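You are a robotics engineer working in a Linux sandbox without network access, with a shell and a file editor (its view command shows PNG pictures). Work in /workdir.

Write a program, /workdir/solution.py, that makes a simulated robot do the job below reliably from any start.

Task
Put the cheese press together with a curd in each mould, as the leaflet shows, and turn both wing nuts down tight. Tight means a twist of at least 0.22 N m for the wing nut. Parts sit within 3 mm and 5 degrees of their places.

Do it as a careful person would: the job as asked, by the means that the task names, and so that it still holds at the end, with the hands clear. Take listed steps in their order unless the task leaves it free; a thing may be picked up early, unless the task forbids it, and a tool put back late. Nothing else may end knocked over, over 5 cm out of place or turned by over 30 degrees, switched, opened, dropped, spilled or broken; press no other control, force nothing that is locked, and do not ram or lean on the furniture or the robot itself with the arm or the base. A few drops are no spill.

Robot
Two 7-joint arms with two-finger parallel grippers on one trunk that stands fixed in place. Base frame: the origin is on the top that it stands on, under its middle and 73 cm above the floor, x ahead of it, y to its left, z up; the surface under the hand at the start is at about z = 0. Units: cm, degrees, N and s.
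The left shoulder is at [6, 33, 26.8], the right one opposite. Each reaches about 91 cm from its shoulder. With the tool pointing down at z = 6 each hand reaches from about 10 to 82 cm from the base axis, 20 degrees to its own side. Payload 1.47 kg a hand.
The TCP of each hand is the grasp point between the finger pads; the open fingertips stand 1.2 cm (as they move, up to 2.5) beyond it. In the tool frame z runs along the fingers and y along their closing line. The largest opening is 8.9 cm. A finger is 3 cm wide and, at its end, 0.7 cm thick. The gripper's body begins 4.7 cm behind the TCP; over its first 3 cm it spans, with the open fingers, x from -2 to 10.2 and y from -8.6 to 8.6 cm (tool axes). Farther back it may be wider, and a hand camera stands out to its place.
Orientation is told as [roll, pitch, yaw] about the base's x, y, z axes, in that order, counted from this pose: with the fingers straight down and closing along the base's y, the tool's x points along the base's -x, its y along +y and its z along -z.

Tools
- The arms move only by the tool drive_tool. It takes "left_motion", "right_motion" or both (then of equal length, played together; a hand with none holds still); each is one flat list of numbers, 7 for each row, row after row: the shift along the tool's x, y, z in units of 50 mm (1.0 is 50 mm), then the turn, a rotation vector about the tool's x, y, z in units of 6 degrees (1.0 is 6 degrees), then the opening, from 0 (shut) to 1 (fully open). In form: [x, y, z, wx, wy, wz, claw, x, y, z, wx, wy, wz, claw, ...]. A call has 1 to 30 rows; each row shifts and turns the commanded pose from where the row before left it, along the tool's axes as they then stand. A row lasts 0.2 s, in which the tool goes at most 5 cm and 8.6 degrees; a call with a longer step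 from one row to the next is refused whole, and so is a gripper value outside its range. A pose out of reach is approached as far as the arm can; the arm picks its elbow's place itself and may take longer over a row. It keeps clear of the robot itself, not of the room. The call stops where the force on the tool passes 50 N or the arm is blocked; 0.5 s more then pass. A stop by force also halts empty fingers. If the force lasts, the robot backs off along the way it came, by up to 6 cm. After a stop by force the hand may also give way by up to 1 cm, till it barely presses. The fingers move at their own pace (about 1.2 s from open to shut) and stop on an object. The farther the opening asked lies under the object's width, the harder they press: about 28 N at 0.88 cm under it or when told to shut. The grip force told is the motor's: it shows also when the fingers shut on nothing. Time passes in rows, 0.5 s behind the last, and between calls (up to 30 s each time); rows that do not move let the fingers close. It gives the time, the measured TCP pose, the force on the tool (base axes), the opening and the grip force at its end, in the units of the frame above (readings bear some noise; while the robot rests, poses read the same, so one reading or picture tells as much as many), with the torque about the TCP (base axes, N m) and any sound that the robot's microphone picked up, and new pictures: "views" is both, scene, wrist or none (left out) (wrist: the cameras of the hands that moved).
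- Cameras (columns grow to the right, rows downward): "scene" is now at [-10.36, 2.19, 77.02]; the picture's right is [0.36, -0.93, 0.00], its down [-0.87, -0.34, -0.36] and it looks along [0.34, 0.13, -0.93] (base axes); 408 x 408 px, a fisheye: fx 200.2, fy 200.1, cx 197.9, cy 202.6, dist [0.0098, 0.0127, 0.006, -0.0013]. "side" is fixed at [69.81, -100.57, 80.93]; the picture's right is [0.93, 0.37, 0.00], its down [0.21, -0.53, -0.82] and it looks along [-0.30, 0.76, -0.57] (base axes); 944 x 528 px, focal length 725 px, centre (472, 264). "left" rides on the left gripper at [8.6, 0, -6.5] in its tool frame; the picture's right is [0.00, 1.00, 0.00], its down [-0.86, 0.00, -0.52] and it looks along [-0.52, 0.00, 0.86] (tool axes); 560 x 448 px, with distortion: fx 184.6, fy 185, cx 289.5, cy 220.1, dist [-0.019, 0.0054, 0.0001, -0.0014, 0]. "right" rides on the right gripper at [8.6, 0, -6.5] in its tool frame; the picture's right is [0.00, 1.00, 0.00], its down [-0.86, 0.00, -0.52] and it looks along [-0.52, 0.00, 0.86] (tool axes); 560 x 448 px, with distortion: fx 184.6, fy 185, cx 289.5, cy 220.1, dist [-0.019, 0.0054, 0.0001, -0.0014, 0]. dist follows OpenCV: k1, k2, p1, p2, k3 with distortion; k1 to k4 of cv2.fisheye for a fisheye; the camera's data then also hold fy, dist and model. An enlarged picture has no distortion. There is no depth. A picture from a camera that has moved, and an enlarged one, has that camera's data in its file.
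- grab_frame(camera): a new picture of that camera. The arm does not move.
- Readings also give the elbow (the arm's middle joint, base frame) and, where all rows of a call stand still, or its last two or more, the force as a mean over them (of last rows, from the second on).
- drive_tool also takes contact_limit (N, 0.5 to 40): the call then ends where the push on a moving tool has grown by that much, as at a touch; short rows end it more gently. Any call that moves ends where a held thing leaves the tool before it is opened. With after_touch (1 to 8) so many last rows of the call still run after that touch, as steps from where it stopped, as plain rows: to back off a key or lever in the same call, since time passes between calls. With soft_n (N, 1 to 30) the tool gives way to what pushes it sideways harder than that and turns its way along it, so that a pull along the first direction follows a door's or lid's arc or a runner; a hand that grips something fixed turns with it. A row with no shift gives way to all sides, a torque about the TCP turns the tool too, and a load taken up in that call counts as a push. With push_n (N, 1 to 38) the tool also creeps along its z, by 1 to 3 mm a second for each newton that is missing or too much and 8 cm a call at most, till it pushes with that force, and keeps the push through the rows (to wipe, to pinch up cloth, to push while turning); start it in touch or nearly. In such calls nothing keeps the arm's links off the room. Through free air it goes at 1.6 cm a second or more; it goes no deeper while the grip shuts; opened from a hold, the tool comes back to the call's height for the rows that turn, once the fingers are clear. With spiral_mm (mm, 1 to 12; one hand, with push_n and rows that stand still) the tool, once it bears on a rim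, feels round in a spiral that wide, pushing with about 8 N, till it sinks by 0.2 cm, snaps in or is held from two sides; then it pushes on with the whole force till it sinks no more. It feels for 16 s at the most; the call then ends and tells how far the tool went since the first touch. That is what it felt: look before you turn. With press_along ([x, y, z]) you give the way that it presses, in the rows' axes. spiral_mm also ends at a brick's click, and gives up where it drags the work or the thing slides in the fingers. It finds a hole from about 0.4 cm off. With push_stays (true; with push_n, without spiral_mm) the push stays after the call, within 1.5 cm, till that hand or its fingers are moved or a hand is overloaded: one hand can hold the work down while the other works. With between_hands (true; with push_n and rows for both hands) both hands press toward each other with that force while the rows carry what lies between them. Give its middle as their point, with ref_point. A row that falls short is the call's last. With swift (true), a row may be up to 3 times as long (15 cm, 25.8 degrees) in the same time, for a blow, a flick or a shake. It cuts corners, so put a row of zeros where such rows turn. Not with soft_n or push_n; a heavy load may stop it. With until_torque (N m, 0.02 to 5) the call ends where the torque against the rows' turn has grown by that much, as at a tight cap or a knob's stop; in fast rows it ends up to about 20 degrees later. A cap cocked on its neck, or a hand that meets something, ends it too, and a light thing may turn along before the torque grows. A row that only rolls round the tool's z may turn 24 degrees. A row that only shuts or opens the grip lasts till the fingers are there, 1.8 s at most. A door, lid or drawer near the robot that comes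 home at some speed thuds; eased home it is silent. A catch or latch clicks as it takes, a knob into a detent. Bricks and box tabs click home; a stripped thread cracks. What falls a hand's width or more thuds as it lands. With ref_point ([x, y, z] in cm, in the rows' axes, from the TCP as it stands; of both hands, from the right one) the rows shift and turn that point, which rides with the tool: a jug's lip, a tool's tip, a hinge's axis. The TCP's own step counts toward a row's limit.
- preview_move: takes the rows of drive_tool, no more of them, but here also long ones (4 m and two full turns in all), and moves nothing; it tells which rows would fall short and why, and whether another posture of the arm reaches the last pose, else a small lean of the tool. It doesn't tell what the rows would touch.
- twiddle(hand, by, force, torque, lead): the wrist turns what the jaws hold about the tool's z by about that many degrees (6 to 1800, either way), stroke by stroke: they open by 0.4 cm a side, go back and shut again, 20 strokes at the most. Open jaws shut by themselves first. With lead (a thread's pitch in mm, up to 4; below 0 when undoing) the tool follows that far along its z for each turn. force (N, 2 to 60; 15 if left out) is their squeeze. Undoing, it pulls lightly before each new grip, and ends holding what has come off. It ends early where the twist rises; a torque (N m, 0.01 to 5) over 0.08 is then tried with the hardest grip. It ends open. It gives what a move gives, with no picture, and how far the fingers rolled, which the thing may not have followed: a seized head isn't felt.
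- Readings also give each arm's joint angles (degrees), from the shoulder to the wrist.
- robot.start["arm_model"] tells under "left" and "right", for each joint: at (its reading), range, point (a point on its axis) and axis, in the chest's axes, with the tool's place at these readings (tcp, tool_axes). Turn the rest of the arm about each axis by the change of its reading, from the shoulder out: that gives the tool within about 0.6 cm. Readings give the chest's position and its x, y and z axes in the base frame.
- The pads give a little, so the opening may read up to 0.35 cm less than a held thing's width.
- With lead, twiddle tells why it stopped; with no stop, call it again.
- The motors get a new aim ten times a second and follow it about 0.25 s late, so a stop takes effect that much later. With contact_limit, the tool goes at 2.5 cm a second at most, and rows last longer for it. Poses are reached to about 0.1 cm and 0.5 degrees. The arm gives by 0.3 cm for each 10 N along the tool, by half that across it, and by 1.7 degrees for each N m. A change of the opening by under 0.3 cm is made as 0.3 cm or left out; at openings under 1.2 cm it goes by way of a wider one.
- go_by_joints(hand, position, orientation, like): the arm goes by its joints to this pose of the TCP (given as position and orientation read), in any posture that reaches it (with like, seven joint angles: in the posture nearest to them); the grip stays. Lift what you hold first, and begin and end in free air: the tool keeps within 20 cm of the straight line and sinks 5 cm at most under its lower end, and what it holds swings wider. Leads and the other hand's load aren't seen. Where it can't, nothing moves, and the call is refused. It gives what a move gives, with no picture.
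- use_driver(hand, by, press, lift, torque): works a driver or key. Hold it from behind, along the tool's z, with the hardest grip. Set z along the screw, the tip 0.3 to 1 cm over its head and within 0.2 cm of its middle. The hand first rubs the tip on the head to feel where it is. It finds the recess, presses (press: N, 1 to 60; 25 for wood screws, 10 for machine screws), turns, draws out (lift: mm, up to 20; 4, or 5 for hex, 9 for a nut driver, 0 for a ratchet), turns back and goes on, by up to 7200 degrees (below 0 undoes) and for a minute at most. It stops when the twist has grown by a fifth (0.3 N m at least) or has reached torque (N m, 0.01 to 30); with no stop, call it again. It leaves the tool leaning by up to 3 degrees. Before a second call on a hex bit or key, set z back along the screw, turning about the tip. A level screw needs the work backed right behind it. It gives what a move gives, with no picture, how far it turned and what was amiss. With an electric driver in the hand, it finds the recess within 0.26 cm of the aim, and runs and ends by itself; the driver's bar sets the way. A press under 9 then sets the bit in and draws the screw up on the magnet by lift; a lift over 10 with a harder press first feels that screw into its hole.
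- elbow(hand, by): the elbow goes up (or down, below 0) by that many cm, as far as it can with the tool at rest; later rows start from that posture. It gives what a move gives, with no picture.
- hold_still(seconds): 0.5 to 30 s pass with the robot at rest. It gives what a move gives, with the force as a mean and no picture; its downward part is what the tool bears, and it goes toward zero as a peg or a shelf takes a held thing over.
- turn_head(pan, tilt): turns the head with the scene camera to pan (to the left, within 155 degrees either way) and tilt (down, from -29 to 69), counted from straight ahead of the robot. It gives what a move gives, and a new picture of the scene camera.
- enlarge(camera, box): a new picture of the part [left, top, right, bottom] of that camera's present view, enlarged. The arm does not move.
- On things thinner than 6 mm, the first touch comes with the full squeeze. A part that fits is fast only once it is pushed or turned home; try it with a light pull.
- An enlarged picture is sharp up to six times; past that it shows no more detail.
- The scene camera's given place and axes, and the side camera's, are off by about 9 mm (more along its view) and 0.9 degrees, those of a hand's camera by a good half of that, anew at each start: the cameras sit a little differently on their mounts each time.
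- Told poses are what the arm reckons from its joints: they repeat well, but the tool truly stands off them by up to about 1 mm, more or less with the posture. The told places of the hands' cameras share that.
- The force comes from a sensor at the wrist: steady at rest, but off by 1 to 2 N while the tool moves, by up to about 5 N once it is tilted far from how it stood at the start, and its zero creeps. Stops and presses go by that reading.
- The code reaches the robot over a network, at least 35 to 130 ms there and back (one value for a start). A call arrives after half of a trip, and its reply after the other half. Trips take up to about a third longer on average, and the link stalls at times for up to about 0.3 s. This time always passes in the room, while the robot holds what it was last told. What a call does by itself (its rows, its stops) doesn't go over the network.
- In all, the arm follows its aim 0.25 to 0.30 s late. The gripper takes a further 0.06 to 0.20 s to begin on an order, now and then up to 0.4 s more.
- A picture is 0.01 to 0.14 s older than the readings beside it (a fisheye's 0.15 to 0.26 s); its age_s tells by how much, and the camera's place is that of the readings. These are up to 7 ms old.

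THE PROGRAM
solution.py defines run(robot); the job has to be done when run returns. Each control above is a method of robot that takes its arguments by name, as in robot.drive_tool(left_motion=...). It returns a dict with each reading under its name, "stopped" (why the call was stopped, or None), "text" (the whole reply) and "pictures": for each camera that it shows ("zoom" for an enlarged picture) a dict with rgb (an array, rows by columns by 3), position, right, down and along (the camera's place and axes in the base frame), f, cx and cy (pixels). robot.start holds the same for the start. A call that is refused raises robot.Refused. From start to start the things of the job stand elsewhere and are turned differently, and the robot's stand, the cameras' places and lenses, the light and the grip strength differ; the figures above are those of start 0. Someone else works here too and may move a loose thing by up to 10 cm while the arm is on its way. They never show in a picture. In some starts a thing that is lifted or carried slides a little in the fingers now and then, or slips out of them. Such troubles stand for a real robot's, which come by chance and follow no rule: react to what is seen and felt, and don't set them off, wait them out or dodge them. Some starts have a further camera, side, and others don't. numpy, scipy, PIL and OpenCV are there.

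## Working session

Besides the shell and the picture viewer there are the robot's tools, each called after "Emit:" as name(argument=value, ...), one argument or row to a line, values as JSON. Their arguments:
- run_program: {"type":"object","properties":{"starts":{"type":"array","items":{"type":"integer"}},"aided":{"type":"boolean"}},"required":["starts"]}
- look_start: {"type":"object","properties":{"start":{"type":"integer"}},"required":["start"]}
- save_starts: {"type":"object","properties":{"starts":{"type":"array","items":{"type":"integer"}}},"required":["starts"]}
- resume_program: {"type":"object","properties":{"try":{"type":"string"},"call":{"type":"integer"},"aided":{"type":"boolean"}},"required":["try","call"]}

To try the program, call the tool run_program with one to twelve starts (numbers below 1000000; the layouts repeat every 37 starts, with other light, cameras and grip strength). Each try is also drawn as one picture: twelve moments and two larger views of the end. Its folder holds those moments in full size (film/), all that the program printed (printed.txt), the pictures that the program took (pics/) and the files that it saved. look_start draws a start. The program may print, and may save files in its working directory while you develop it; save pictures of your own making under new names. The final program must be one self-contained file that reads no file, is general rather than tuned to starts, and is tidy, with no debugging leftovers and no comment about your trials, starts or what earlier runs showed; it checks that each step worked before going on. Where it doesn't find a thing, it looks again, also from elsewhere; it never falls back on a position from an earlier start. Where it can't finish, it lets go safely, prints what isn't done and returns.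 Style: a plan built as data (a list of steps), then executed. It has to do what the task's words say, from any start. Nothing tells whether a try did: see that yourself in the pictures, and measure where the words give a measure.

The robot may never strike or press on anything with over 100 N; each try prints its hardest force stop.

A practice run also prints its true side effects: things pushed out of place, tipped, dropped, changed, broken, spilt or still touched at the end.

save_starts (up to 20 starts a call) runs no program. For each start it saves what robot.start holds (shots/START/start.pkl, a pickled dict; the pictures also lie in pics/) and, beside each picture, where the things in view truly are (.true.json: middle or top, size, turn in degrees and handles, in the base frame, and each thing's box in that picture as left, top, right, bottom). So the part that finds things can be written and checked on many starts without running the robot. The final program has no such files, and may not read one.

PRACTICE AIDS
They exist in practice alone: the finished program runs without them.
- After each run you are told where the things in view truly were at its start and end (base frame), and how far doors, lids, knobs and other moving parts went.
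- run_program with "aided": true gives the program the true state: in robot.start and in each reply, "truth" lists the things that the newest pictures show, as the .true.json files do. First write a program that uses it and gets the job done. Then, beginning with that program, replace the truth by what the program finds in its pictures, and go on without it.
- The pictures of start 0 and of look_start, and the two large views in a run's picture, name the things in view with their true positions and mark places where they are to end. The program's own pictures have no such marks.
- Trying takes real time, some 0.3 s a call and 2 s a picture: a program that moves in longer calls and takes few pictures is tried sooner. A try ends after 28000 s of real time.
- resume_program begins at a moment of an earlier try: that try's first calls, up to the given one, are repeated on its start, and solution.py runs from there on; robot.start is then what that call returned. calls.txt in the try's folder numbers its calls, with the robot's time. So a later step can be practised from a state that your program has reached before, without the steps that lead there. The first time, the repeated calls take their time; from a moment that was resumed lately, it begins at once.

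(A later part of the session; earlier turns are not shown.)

View /workdir/shots/0/pics/000_side.png

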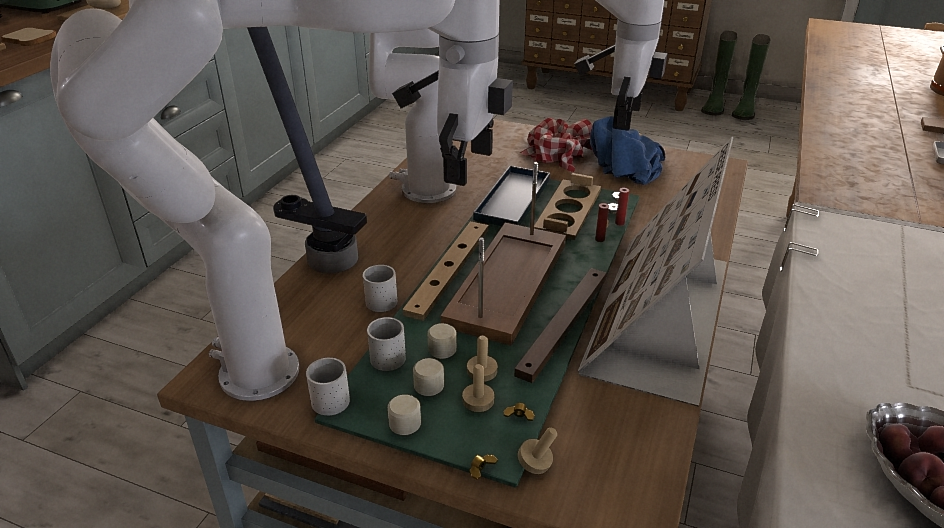

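```bash
cd /workdir; cat > dev/mont.py <<'E'
import cv2,numpy as np,sys
def mont(files,cols,scale=1.0,labels=None):
    ims=[cv2.imread(f) if isinstance(f,str) else f for f in files]
    ims=[cv2.resize(i,None,fx=scale,fy=scale,interpolation=cv2.INTER_AREA if scale<1 else cv2.INTER_CUBIC) for i in ims]
    h=max(i.shape[0] for i in ims);w=max(i.shape[1] for i in ims)
    rows=(len(ims)+cols-1)//cols
    M=np.zeros((rows*h,cols*w,3),np.uint8)
    for k,i in enumerate(ims):
        r,c=divmod(k,cols);M[r*h:r*h+i.shape[0],c*w:c*w+i.shape[1]]=i
        if labels: cv2.putText(M,str(labels[k]),(c*w+5,r*h+20),0,0.6,(0,255,255),2)
    return M
E
python3 -c "
import sys;sys.path.insert(0,'dev')
from mont import *
for k,rg in enumerate([range(1,13),range(13,25),range(25,37)]):
    cv2.imwrite(f'tmp/side{k}.png',mont([f'shots/{s}/pics/000_side.png' for s in rg],3,0.68,list(rg)))
"
cat > solution.py <<'E'
import numpy as np
def run(robot):
    r=robot.turn_head(pan=0,tilt=45)
    print(r['text'])
    r=robot.enlarge(camera='right',box=[290,220,520,370])
    print(r['text'])
    print({k:(v if k!='rgb' else v.shape) for k,v in r['pictures']['zoom'].items()})
    # move the right hand away to clear view, aim its camera at the leaflet
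    r=robot.go_by_joints(hand='left',position=[35,40,30],orientation=[0,0,0])
    print(r['text'])
    r=robot.go_by_joints(hand='right',position=[40,5,25],orientation=[0,-15,0])
    print(r['text'])
    r=robot.grab_frame(camera='right')
    print(r['text'])
    r=robot.grab_frame(camera='scene')
    r=robot.go_by_joints(hand='right',position=[42,5,22],orientation=[0,-50,0])
    print(r['text'])
    r=robot.grab_frame(camera='right')
    for box in ([130,40,430,280],[170,60,290,160],[290,60,410,160],[170,160,290,260],[290,160,410,260]):
        r=robot.enlarge(camera='right',box=box)
E
```

```text
(no output)
```

View /workdir/tmp/side0.png

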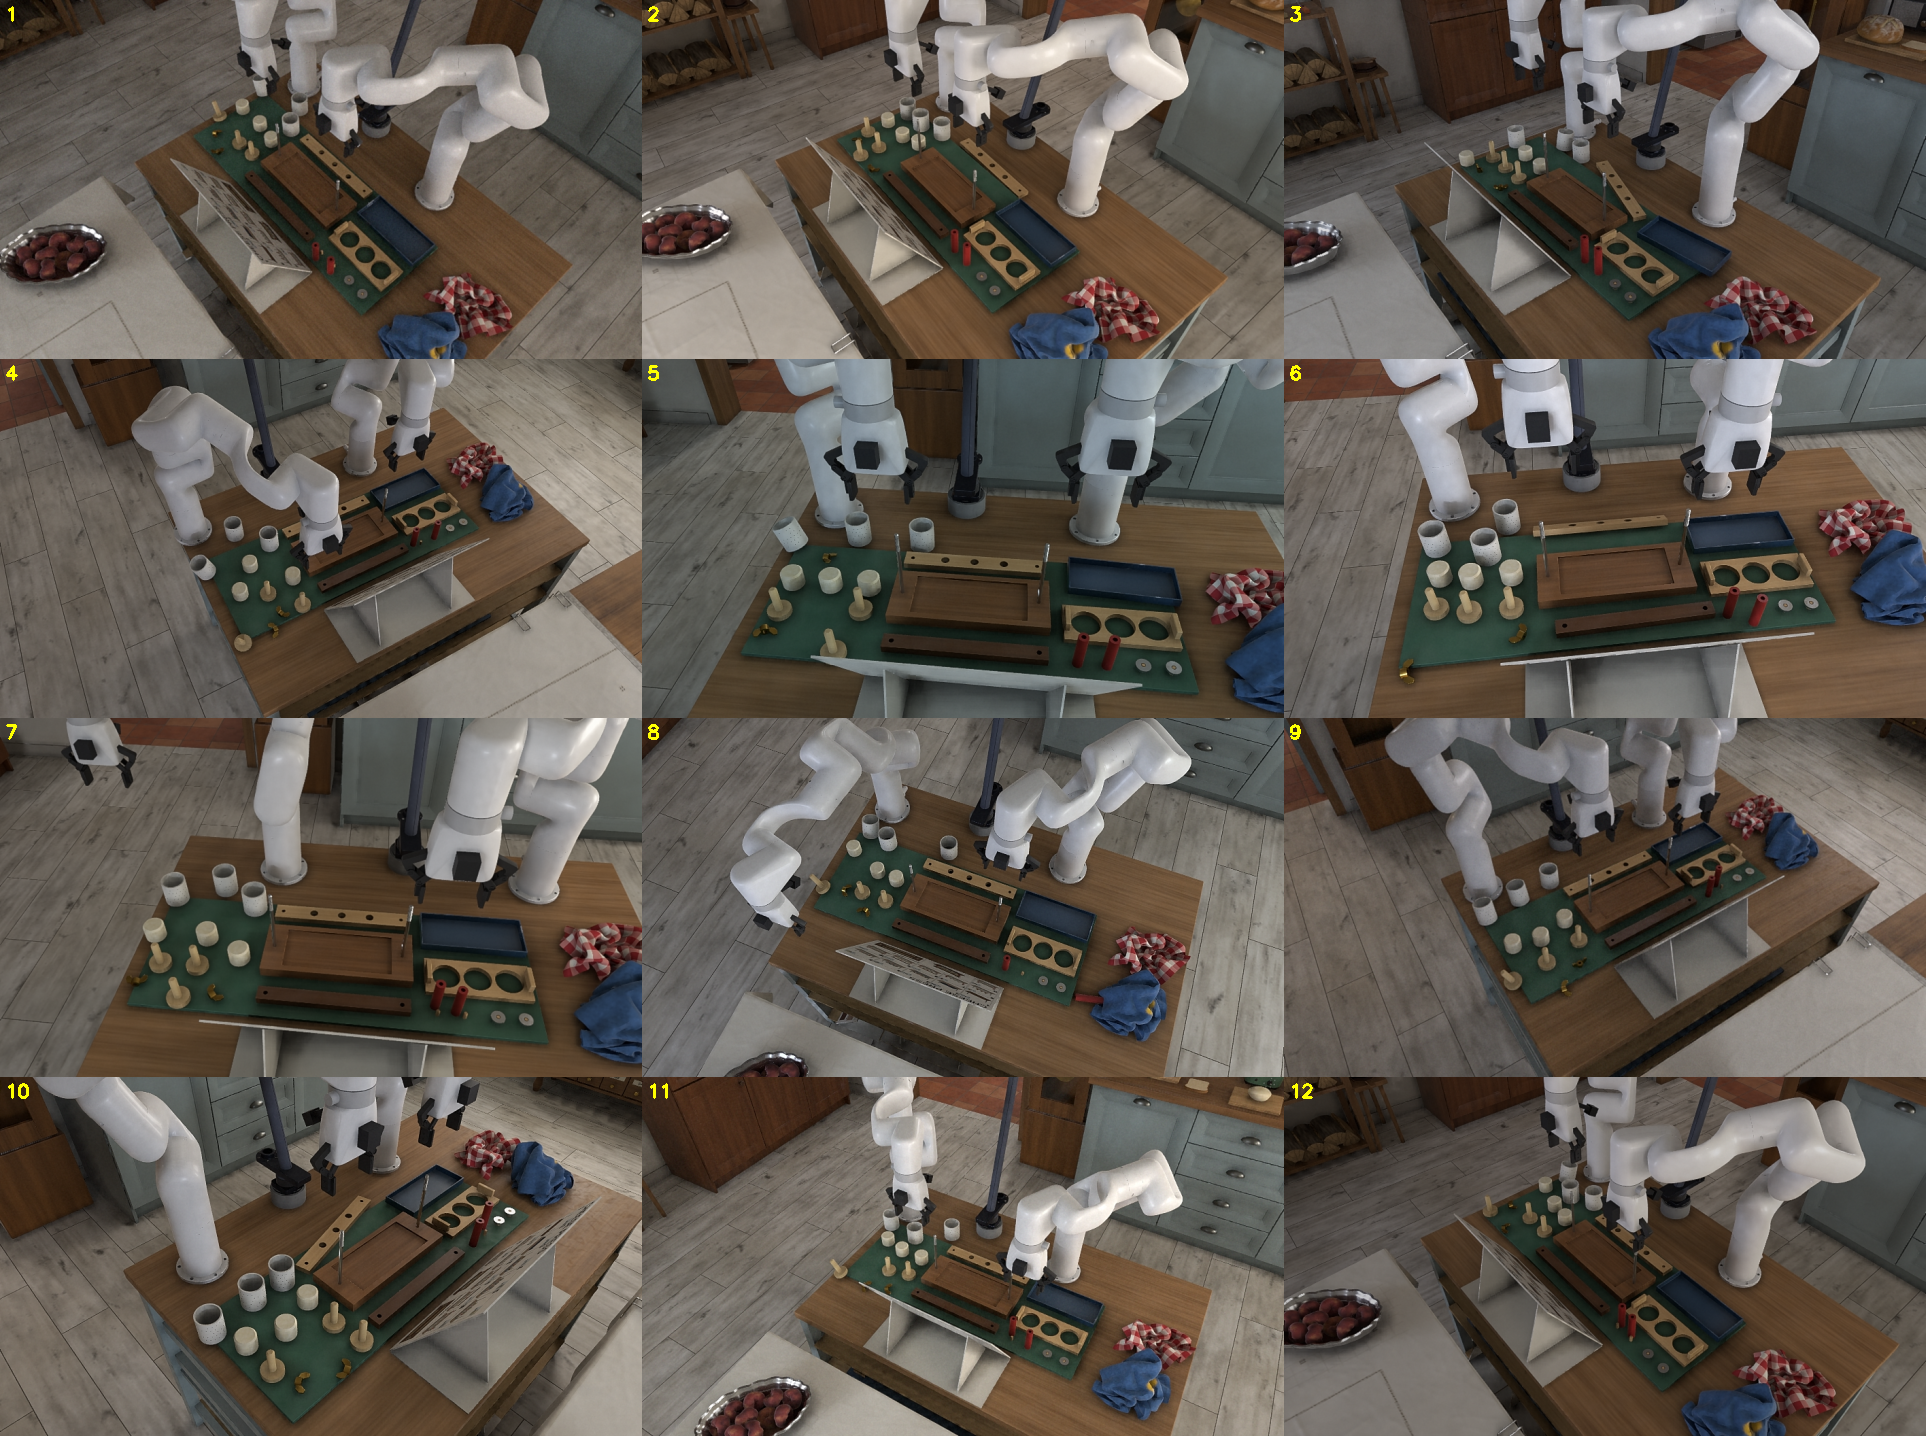

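Emit:
run_program(
  starts=[0],
)

```text
start 0: the program ran to its end; ended at 7 s after 13 calls; force stops 0; side effects: none; picture: runs/003_start0/film.png
truly, at the start (base frame, cm): blue whey pan middle [26.0, 34.5, 2.0], turned -90.0 degrees; mould holder middle [38.8, 34.5, 2.7], turned -90.0 degrees; cheese mould middle [15.6, -9.0, 3.3], turned 92.0 degrees; curd round middle [31.7, -17.9, 3.1], turned 167.0 degrees; wooden plunger middle [39.7, -20.2, 4.6], turned -93.0 degrees; cheese mould middle [24.3, -23.2, 4.3], turned -91.0 degrees; curd round middle [33.2, -26.5, 3.1], turned -90.0 degrees; wooden plunger middle [41.5, -26.5, 4.6], turned -90.0 degrees; cheese mould middle [20.6, -35.1, 4.3], turned -96.0 degrees; curd round middle [33.2, -35.0, 3.1], turned -90.0 degrees; wooden plunger middle [53.9, -33.9, 4.1], turned 77.0 degrees; pale guide bar middle [23.5, 4.0, 1.7], turned -90.0 degrees; dark press bar middle [48.6, -3.7, 1.9], turned 82.0 degrees; red spacer middle [50.4, 33.4, 5.0], turned -134.0 degrees; thick washer middle [48.0, 43.0, 2.1], turned -90.0 degrees; red spacer middle [48.0, 25.5, 5.0], turned -90.0 degrees
truly, at the end (base frame, cm): blue whey pan middle [26.0, 34.5, 2.0], turned -90.0 degrees; mould holder middle [38.8, 34.5, 2.7], turned -90.0 degrees; cheese mould middle [15.6, -9.0, 3.3], turned 92.0 degrees; curd round middle [31.7, -17.9, 3.1], turned 167.0 degrees; wooden plunger middle [39.7, -20.2, 4.6], turned -93.0 degrees; cheese mould middle [24.3, -23.2, 4.3], turned -91.0 degrees; curd round middle [33.2, -26.5, 3.1], turned -90.0 degrees; wooden plunger middle [41.5, -26.5, 4.6], turned -90.0 degrees; cheese mould middle [20.6, -35.1, 4.3], turned -96.0 degrees; curd round middle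 [33.2, -35.0, 3.1], turned -90.0 degrees; wooden plunger middle [53.9, -33.9, 4.1], turned 77.0 degrees; pale guide bar middle [23.5, 4.0, 1.7], turned -90.0 degrees; dark press bar middle [48.6, -3.7, 1.9], turned 82.0 degrees; red spacer middle [50.4, 33.4, 5.0], turned -134.0 degrees; thick washer middle [48.0, 43.0, 2.1], turned -90.0 degrees; red spacer middle [48.0, 25.5, 5.0], turned -90.0 degrees
.0, 0.0], [0.0, 1.0, 0.0], [0.0, 0.0, 1.0]]
head pan, tilt: [-0.1, 45.0]
2.38 times; it has an f, cx and cy of its own
{'position': array([ 27.16, -16.  ,  42.52]), 'right': array([-0.0012,  1.    , -0.0011]), 'down': array([0.856 , 0.0015, 0.5169]), 'along': array([ 5.169e-01, -3.000e-04, -8.560e-01]), 'f': 439.4, 'cx': -1.3, 'cy': 41.5, 'age_s': 0.045, 'rgb': (445, 560, 3)}
clock: 2.9
left_position: [34.99, 39.99, 30.03]
left_orientation: [-0.1, -0.3, 0.1]
left_force: [0.2, -0.1, -0.1]
left_moment: [0.03, 0.03, -0.01]
left_opening: 8.88
left_finger_force: 0.0
left_joint angles: [47.6, -53.0, -40.1, 134.7, -31.0, 90.4, -159.7]
left_elbow: [-5.7, 50.8, 47.6]
right_position: [35.72, -15.99, 36.02]
right_orientation: [0.0, 0.0, 0.1]
right_force: [0.0, 0.0, 0.2]
right_moment: [0.0, 0.0, 0.01]
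right_opening: 8.88
right_finger_force: 0.1
right_joint angles: [64.2, -29.5, -25.2, 119.7, -12.1, 87.5, -137.6]
right_elbow: [3.5, -43.2, 54.6]
chest position: [-0.0, 0.01, 26.81]
chest axes: [[1.0, 0.0002, 0.0], [-0.0002, 1.0, 0.0], [0.0, 0.0, 1.0]]
head pan, tilt: [-0.1, 44.9]
clock: 4.3
left_position: [34.97, 40.03, 30.02]
left_orientation: [0.0, -0.1, 0.0]
left_force: [-0.2, 0.1, -0.4]
left_moment: [-0.02, -0.02, 0.0]
left_opening: 8.88
left_finger_force: 0.0
left_joint angles: [47.6, -52.9, -40.2, 134.5, -31.0, 90.5, -159.7]
left_elbow: [-5.59, 50.79, 47.69]
right_position: [39.98, 5.01, 24.97]
right_orientation: [-0.5, -15.1, 0.0]
right_force: [0.0, 0.8, -0.2]
right_moment: [-0.09, -0.01, -0.04]
right_opening: 8.88
right_finger_force: 0.1
right_joint angles: [56.0, 0.5, -3.1, 115.7, -14.8, 55.8, -119.6]
right_elbow: [9.29, -28.59, 56.12]
chest position: [0.01, 0.01, 26.81]
chest axes: [[1.0, 0.0001, 0.0], [-0.0001, 1.0, 0.0], [0.0, 0.0, 1.0]]
head pan, tilt: [-0.1, 44.9]
taken
clock: 6.3
left_position: [34.98, 39.98, 30.02]
left_orientation: [0.0, 0.0, 0.0]
left_force: [-0.2, 0.0, -0.3]
left_moment: [-0.01, -0.02, 0.0]
left_opening: 8.88
left_finger_force: 0.0
left_joint angles: [47.7, -52.8, -40.2, 134.5, -30.9, 90.5, -159.7]
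left_elbow: [-5.59, 50.79, 47.69]
right_position: [41.93, 5.05, 21.98]
right_orientation: [-0.3, -49.7, 0.2]
right_force: [-0.1, 0.4, 0.3]
right_moment: [-0.03, 0.01, -0.05]
right_opening: 8.88
right_finger_force: 0.0
right_joint angles: [58.1, -0.4, 0.7, 130.6, -69.8, 44.2, -70.3]
right_elbow: [8.6, -28.71, 56.1]
chest position: [0.01, 0.01, 26.81]
chest axes: [[1.0, 0.0, 0.0], [0.0, 1.0, 0.0], [0.0, 0.0, 1.0]]
head pan, tilt: [-0.1, 44.9]
```

```bash
cd /workdir; ls -R runs/003_start0; cat runs/003_start0/calls.txt
```

```text
runs/003_start0:
calls.txt
film
film.png
pics
printed.txt
solution.py

runs/003_start0/film:
00_0s.png
01_0s.png
02_1s.png
03_1s.png
04_1s.png
05_1s.png
06_4s.png
07_4s.png
08_4s.png
09_4s.png
10_7s.png
11_7s.png

runs/003_start0/pics:
000_left.json
000_left.png
000_right.json
000_right.png
000_scene.json
000_scene.png
000_side.json
000_side.png
001_scene.json
001_scene.png
002_zoom.json
002_zoom.png
005_right.json
005_right.png
006_scene.json
006_scene.png
008_right.json
008_right.png
009_zoom.json
009_zoom.png
010_zoom.json
010_zoom.png
011_zoom.json
011_zoom.png
012_zoom.json
012_zoom.png
013_zoom.json
013_zoom.png
1 1.4 s turn_head
2 1.4 s enlarge
3 2.9 s go_by_joints
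4 4.3 s go_by_joints
5 4.3 s grab_frame
6 4.4 s grab_frame
7 6.3 s go_by_joints
8 6.3 s grab_frame
9 6.4 s enlarge
10 6.4 s enlarge
11 6.5 s enlarge
12 6.6 s enlarge
13 6.6 s enlarge
```

View /workdir/runs/003_start0/pics/008_right.png

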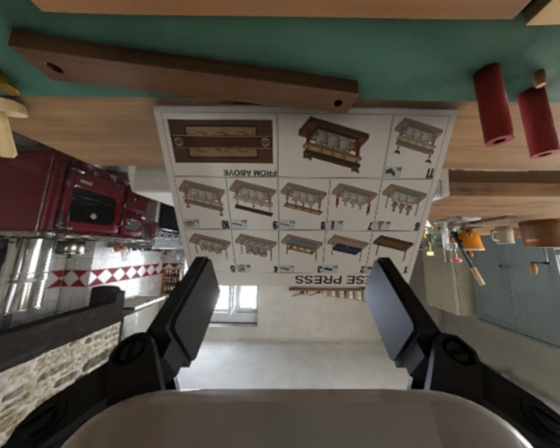

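View /workdir/runs/003_start0/film.png

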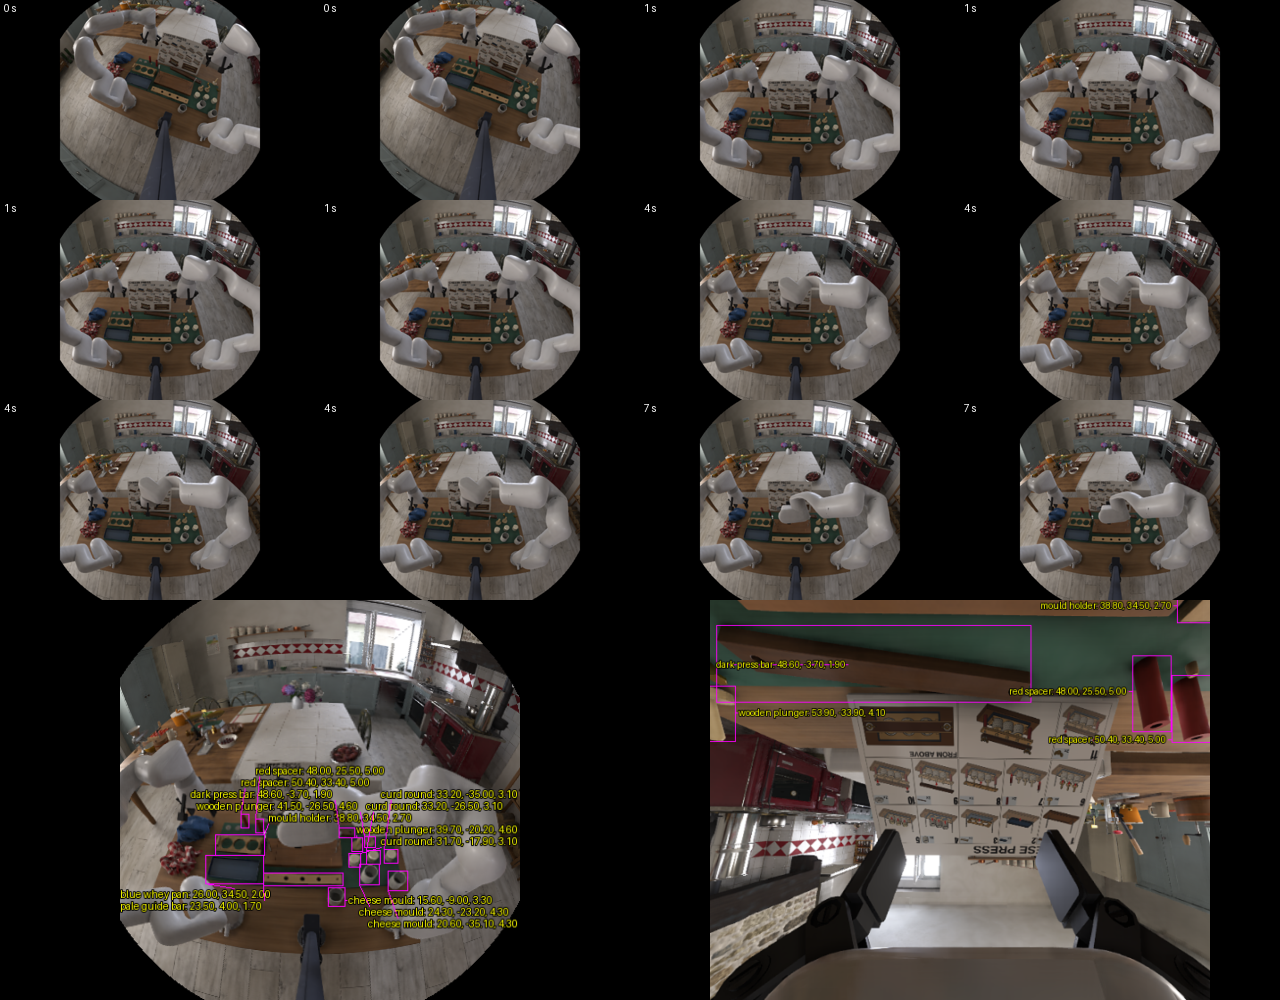

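```bash
cd /workdir; python3 -c "
import sys;sys.path.insert(0,'dev')
from mont import *
ims=[cv2.rotate(cv2.imread(f'runs/003_start0/pics/0{k}_zoom.png'),cv2.ROTATE_180) for k in (13,12,11,10)]
cv2.imwrite('tmp/leaf.png',mont(ims,2,1.6))
"
```

```text
(no output)
```

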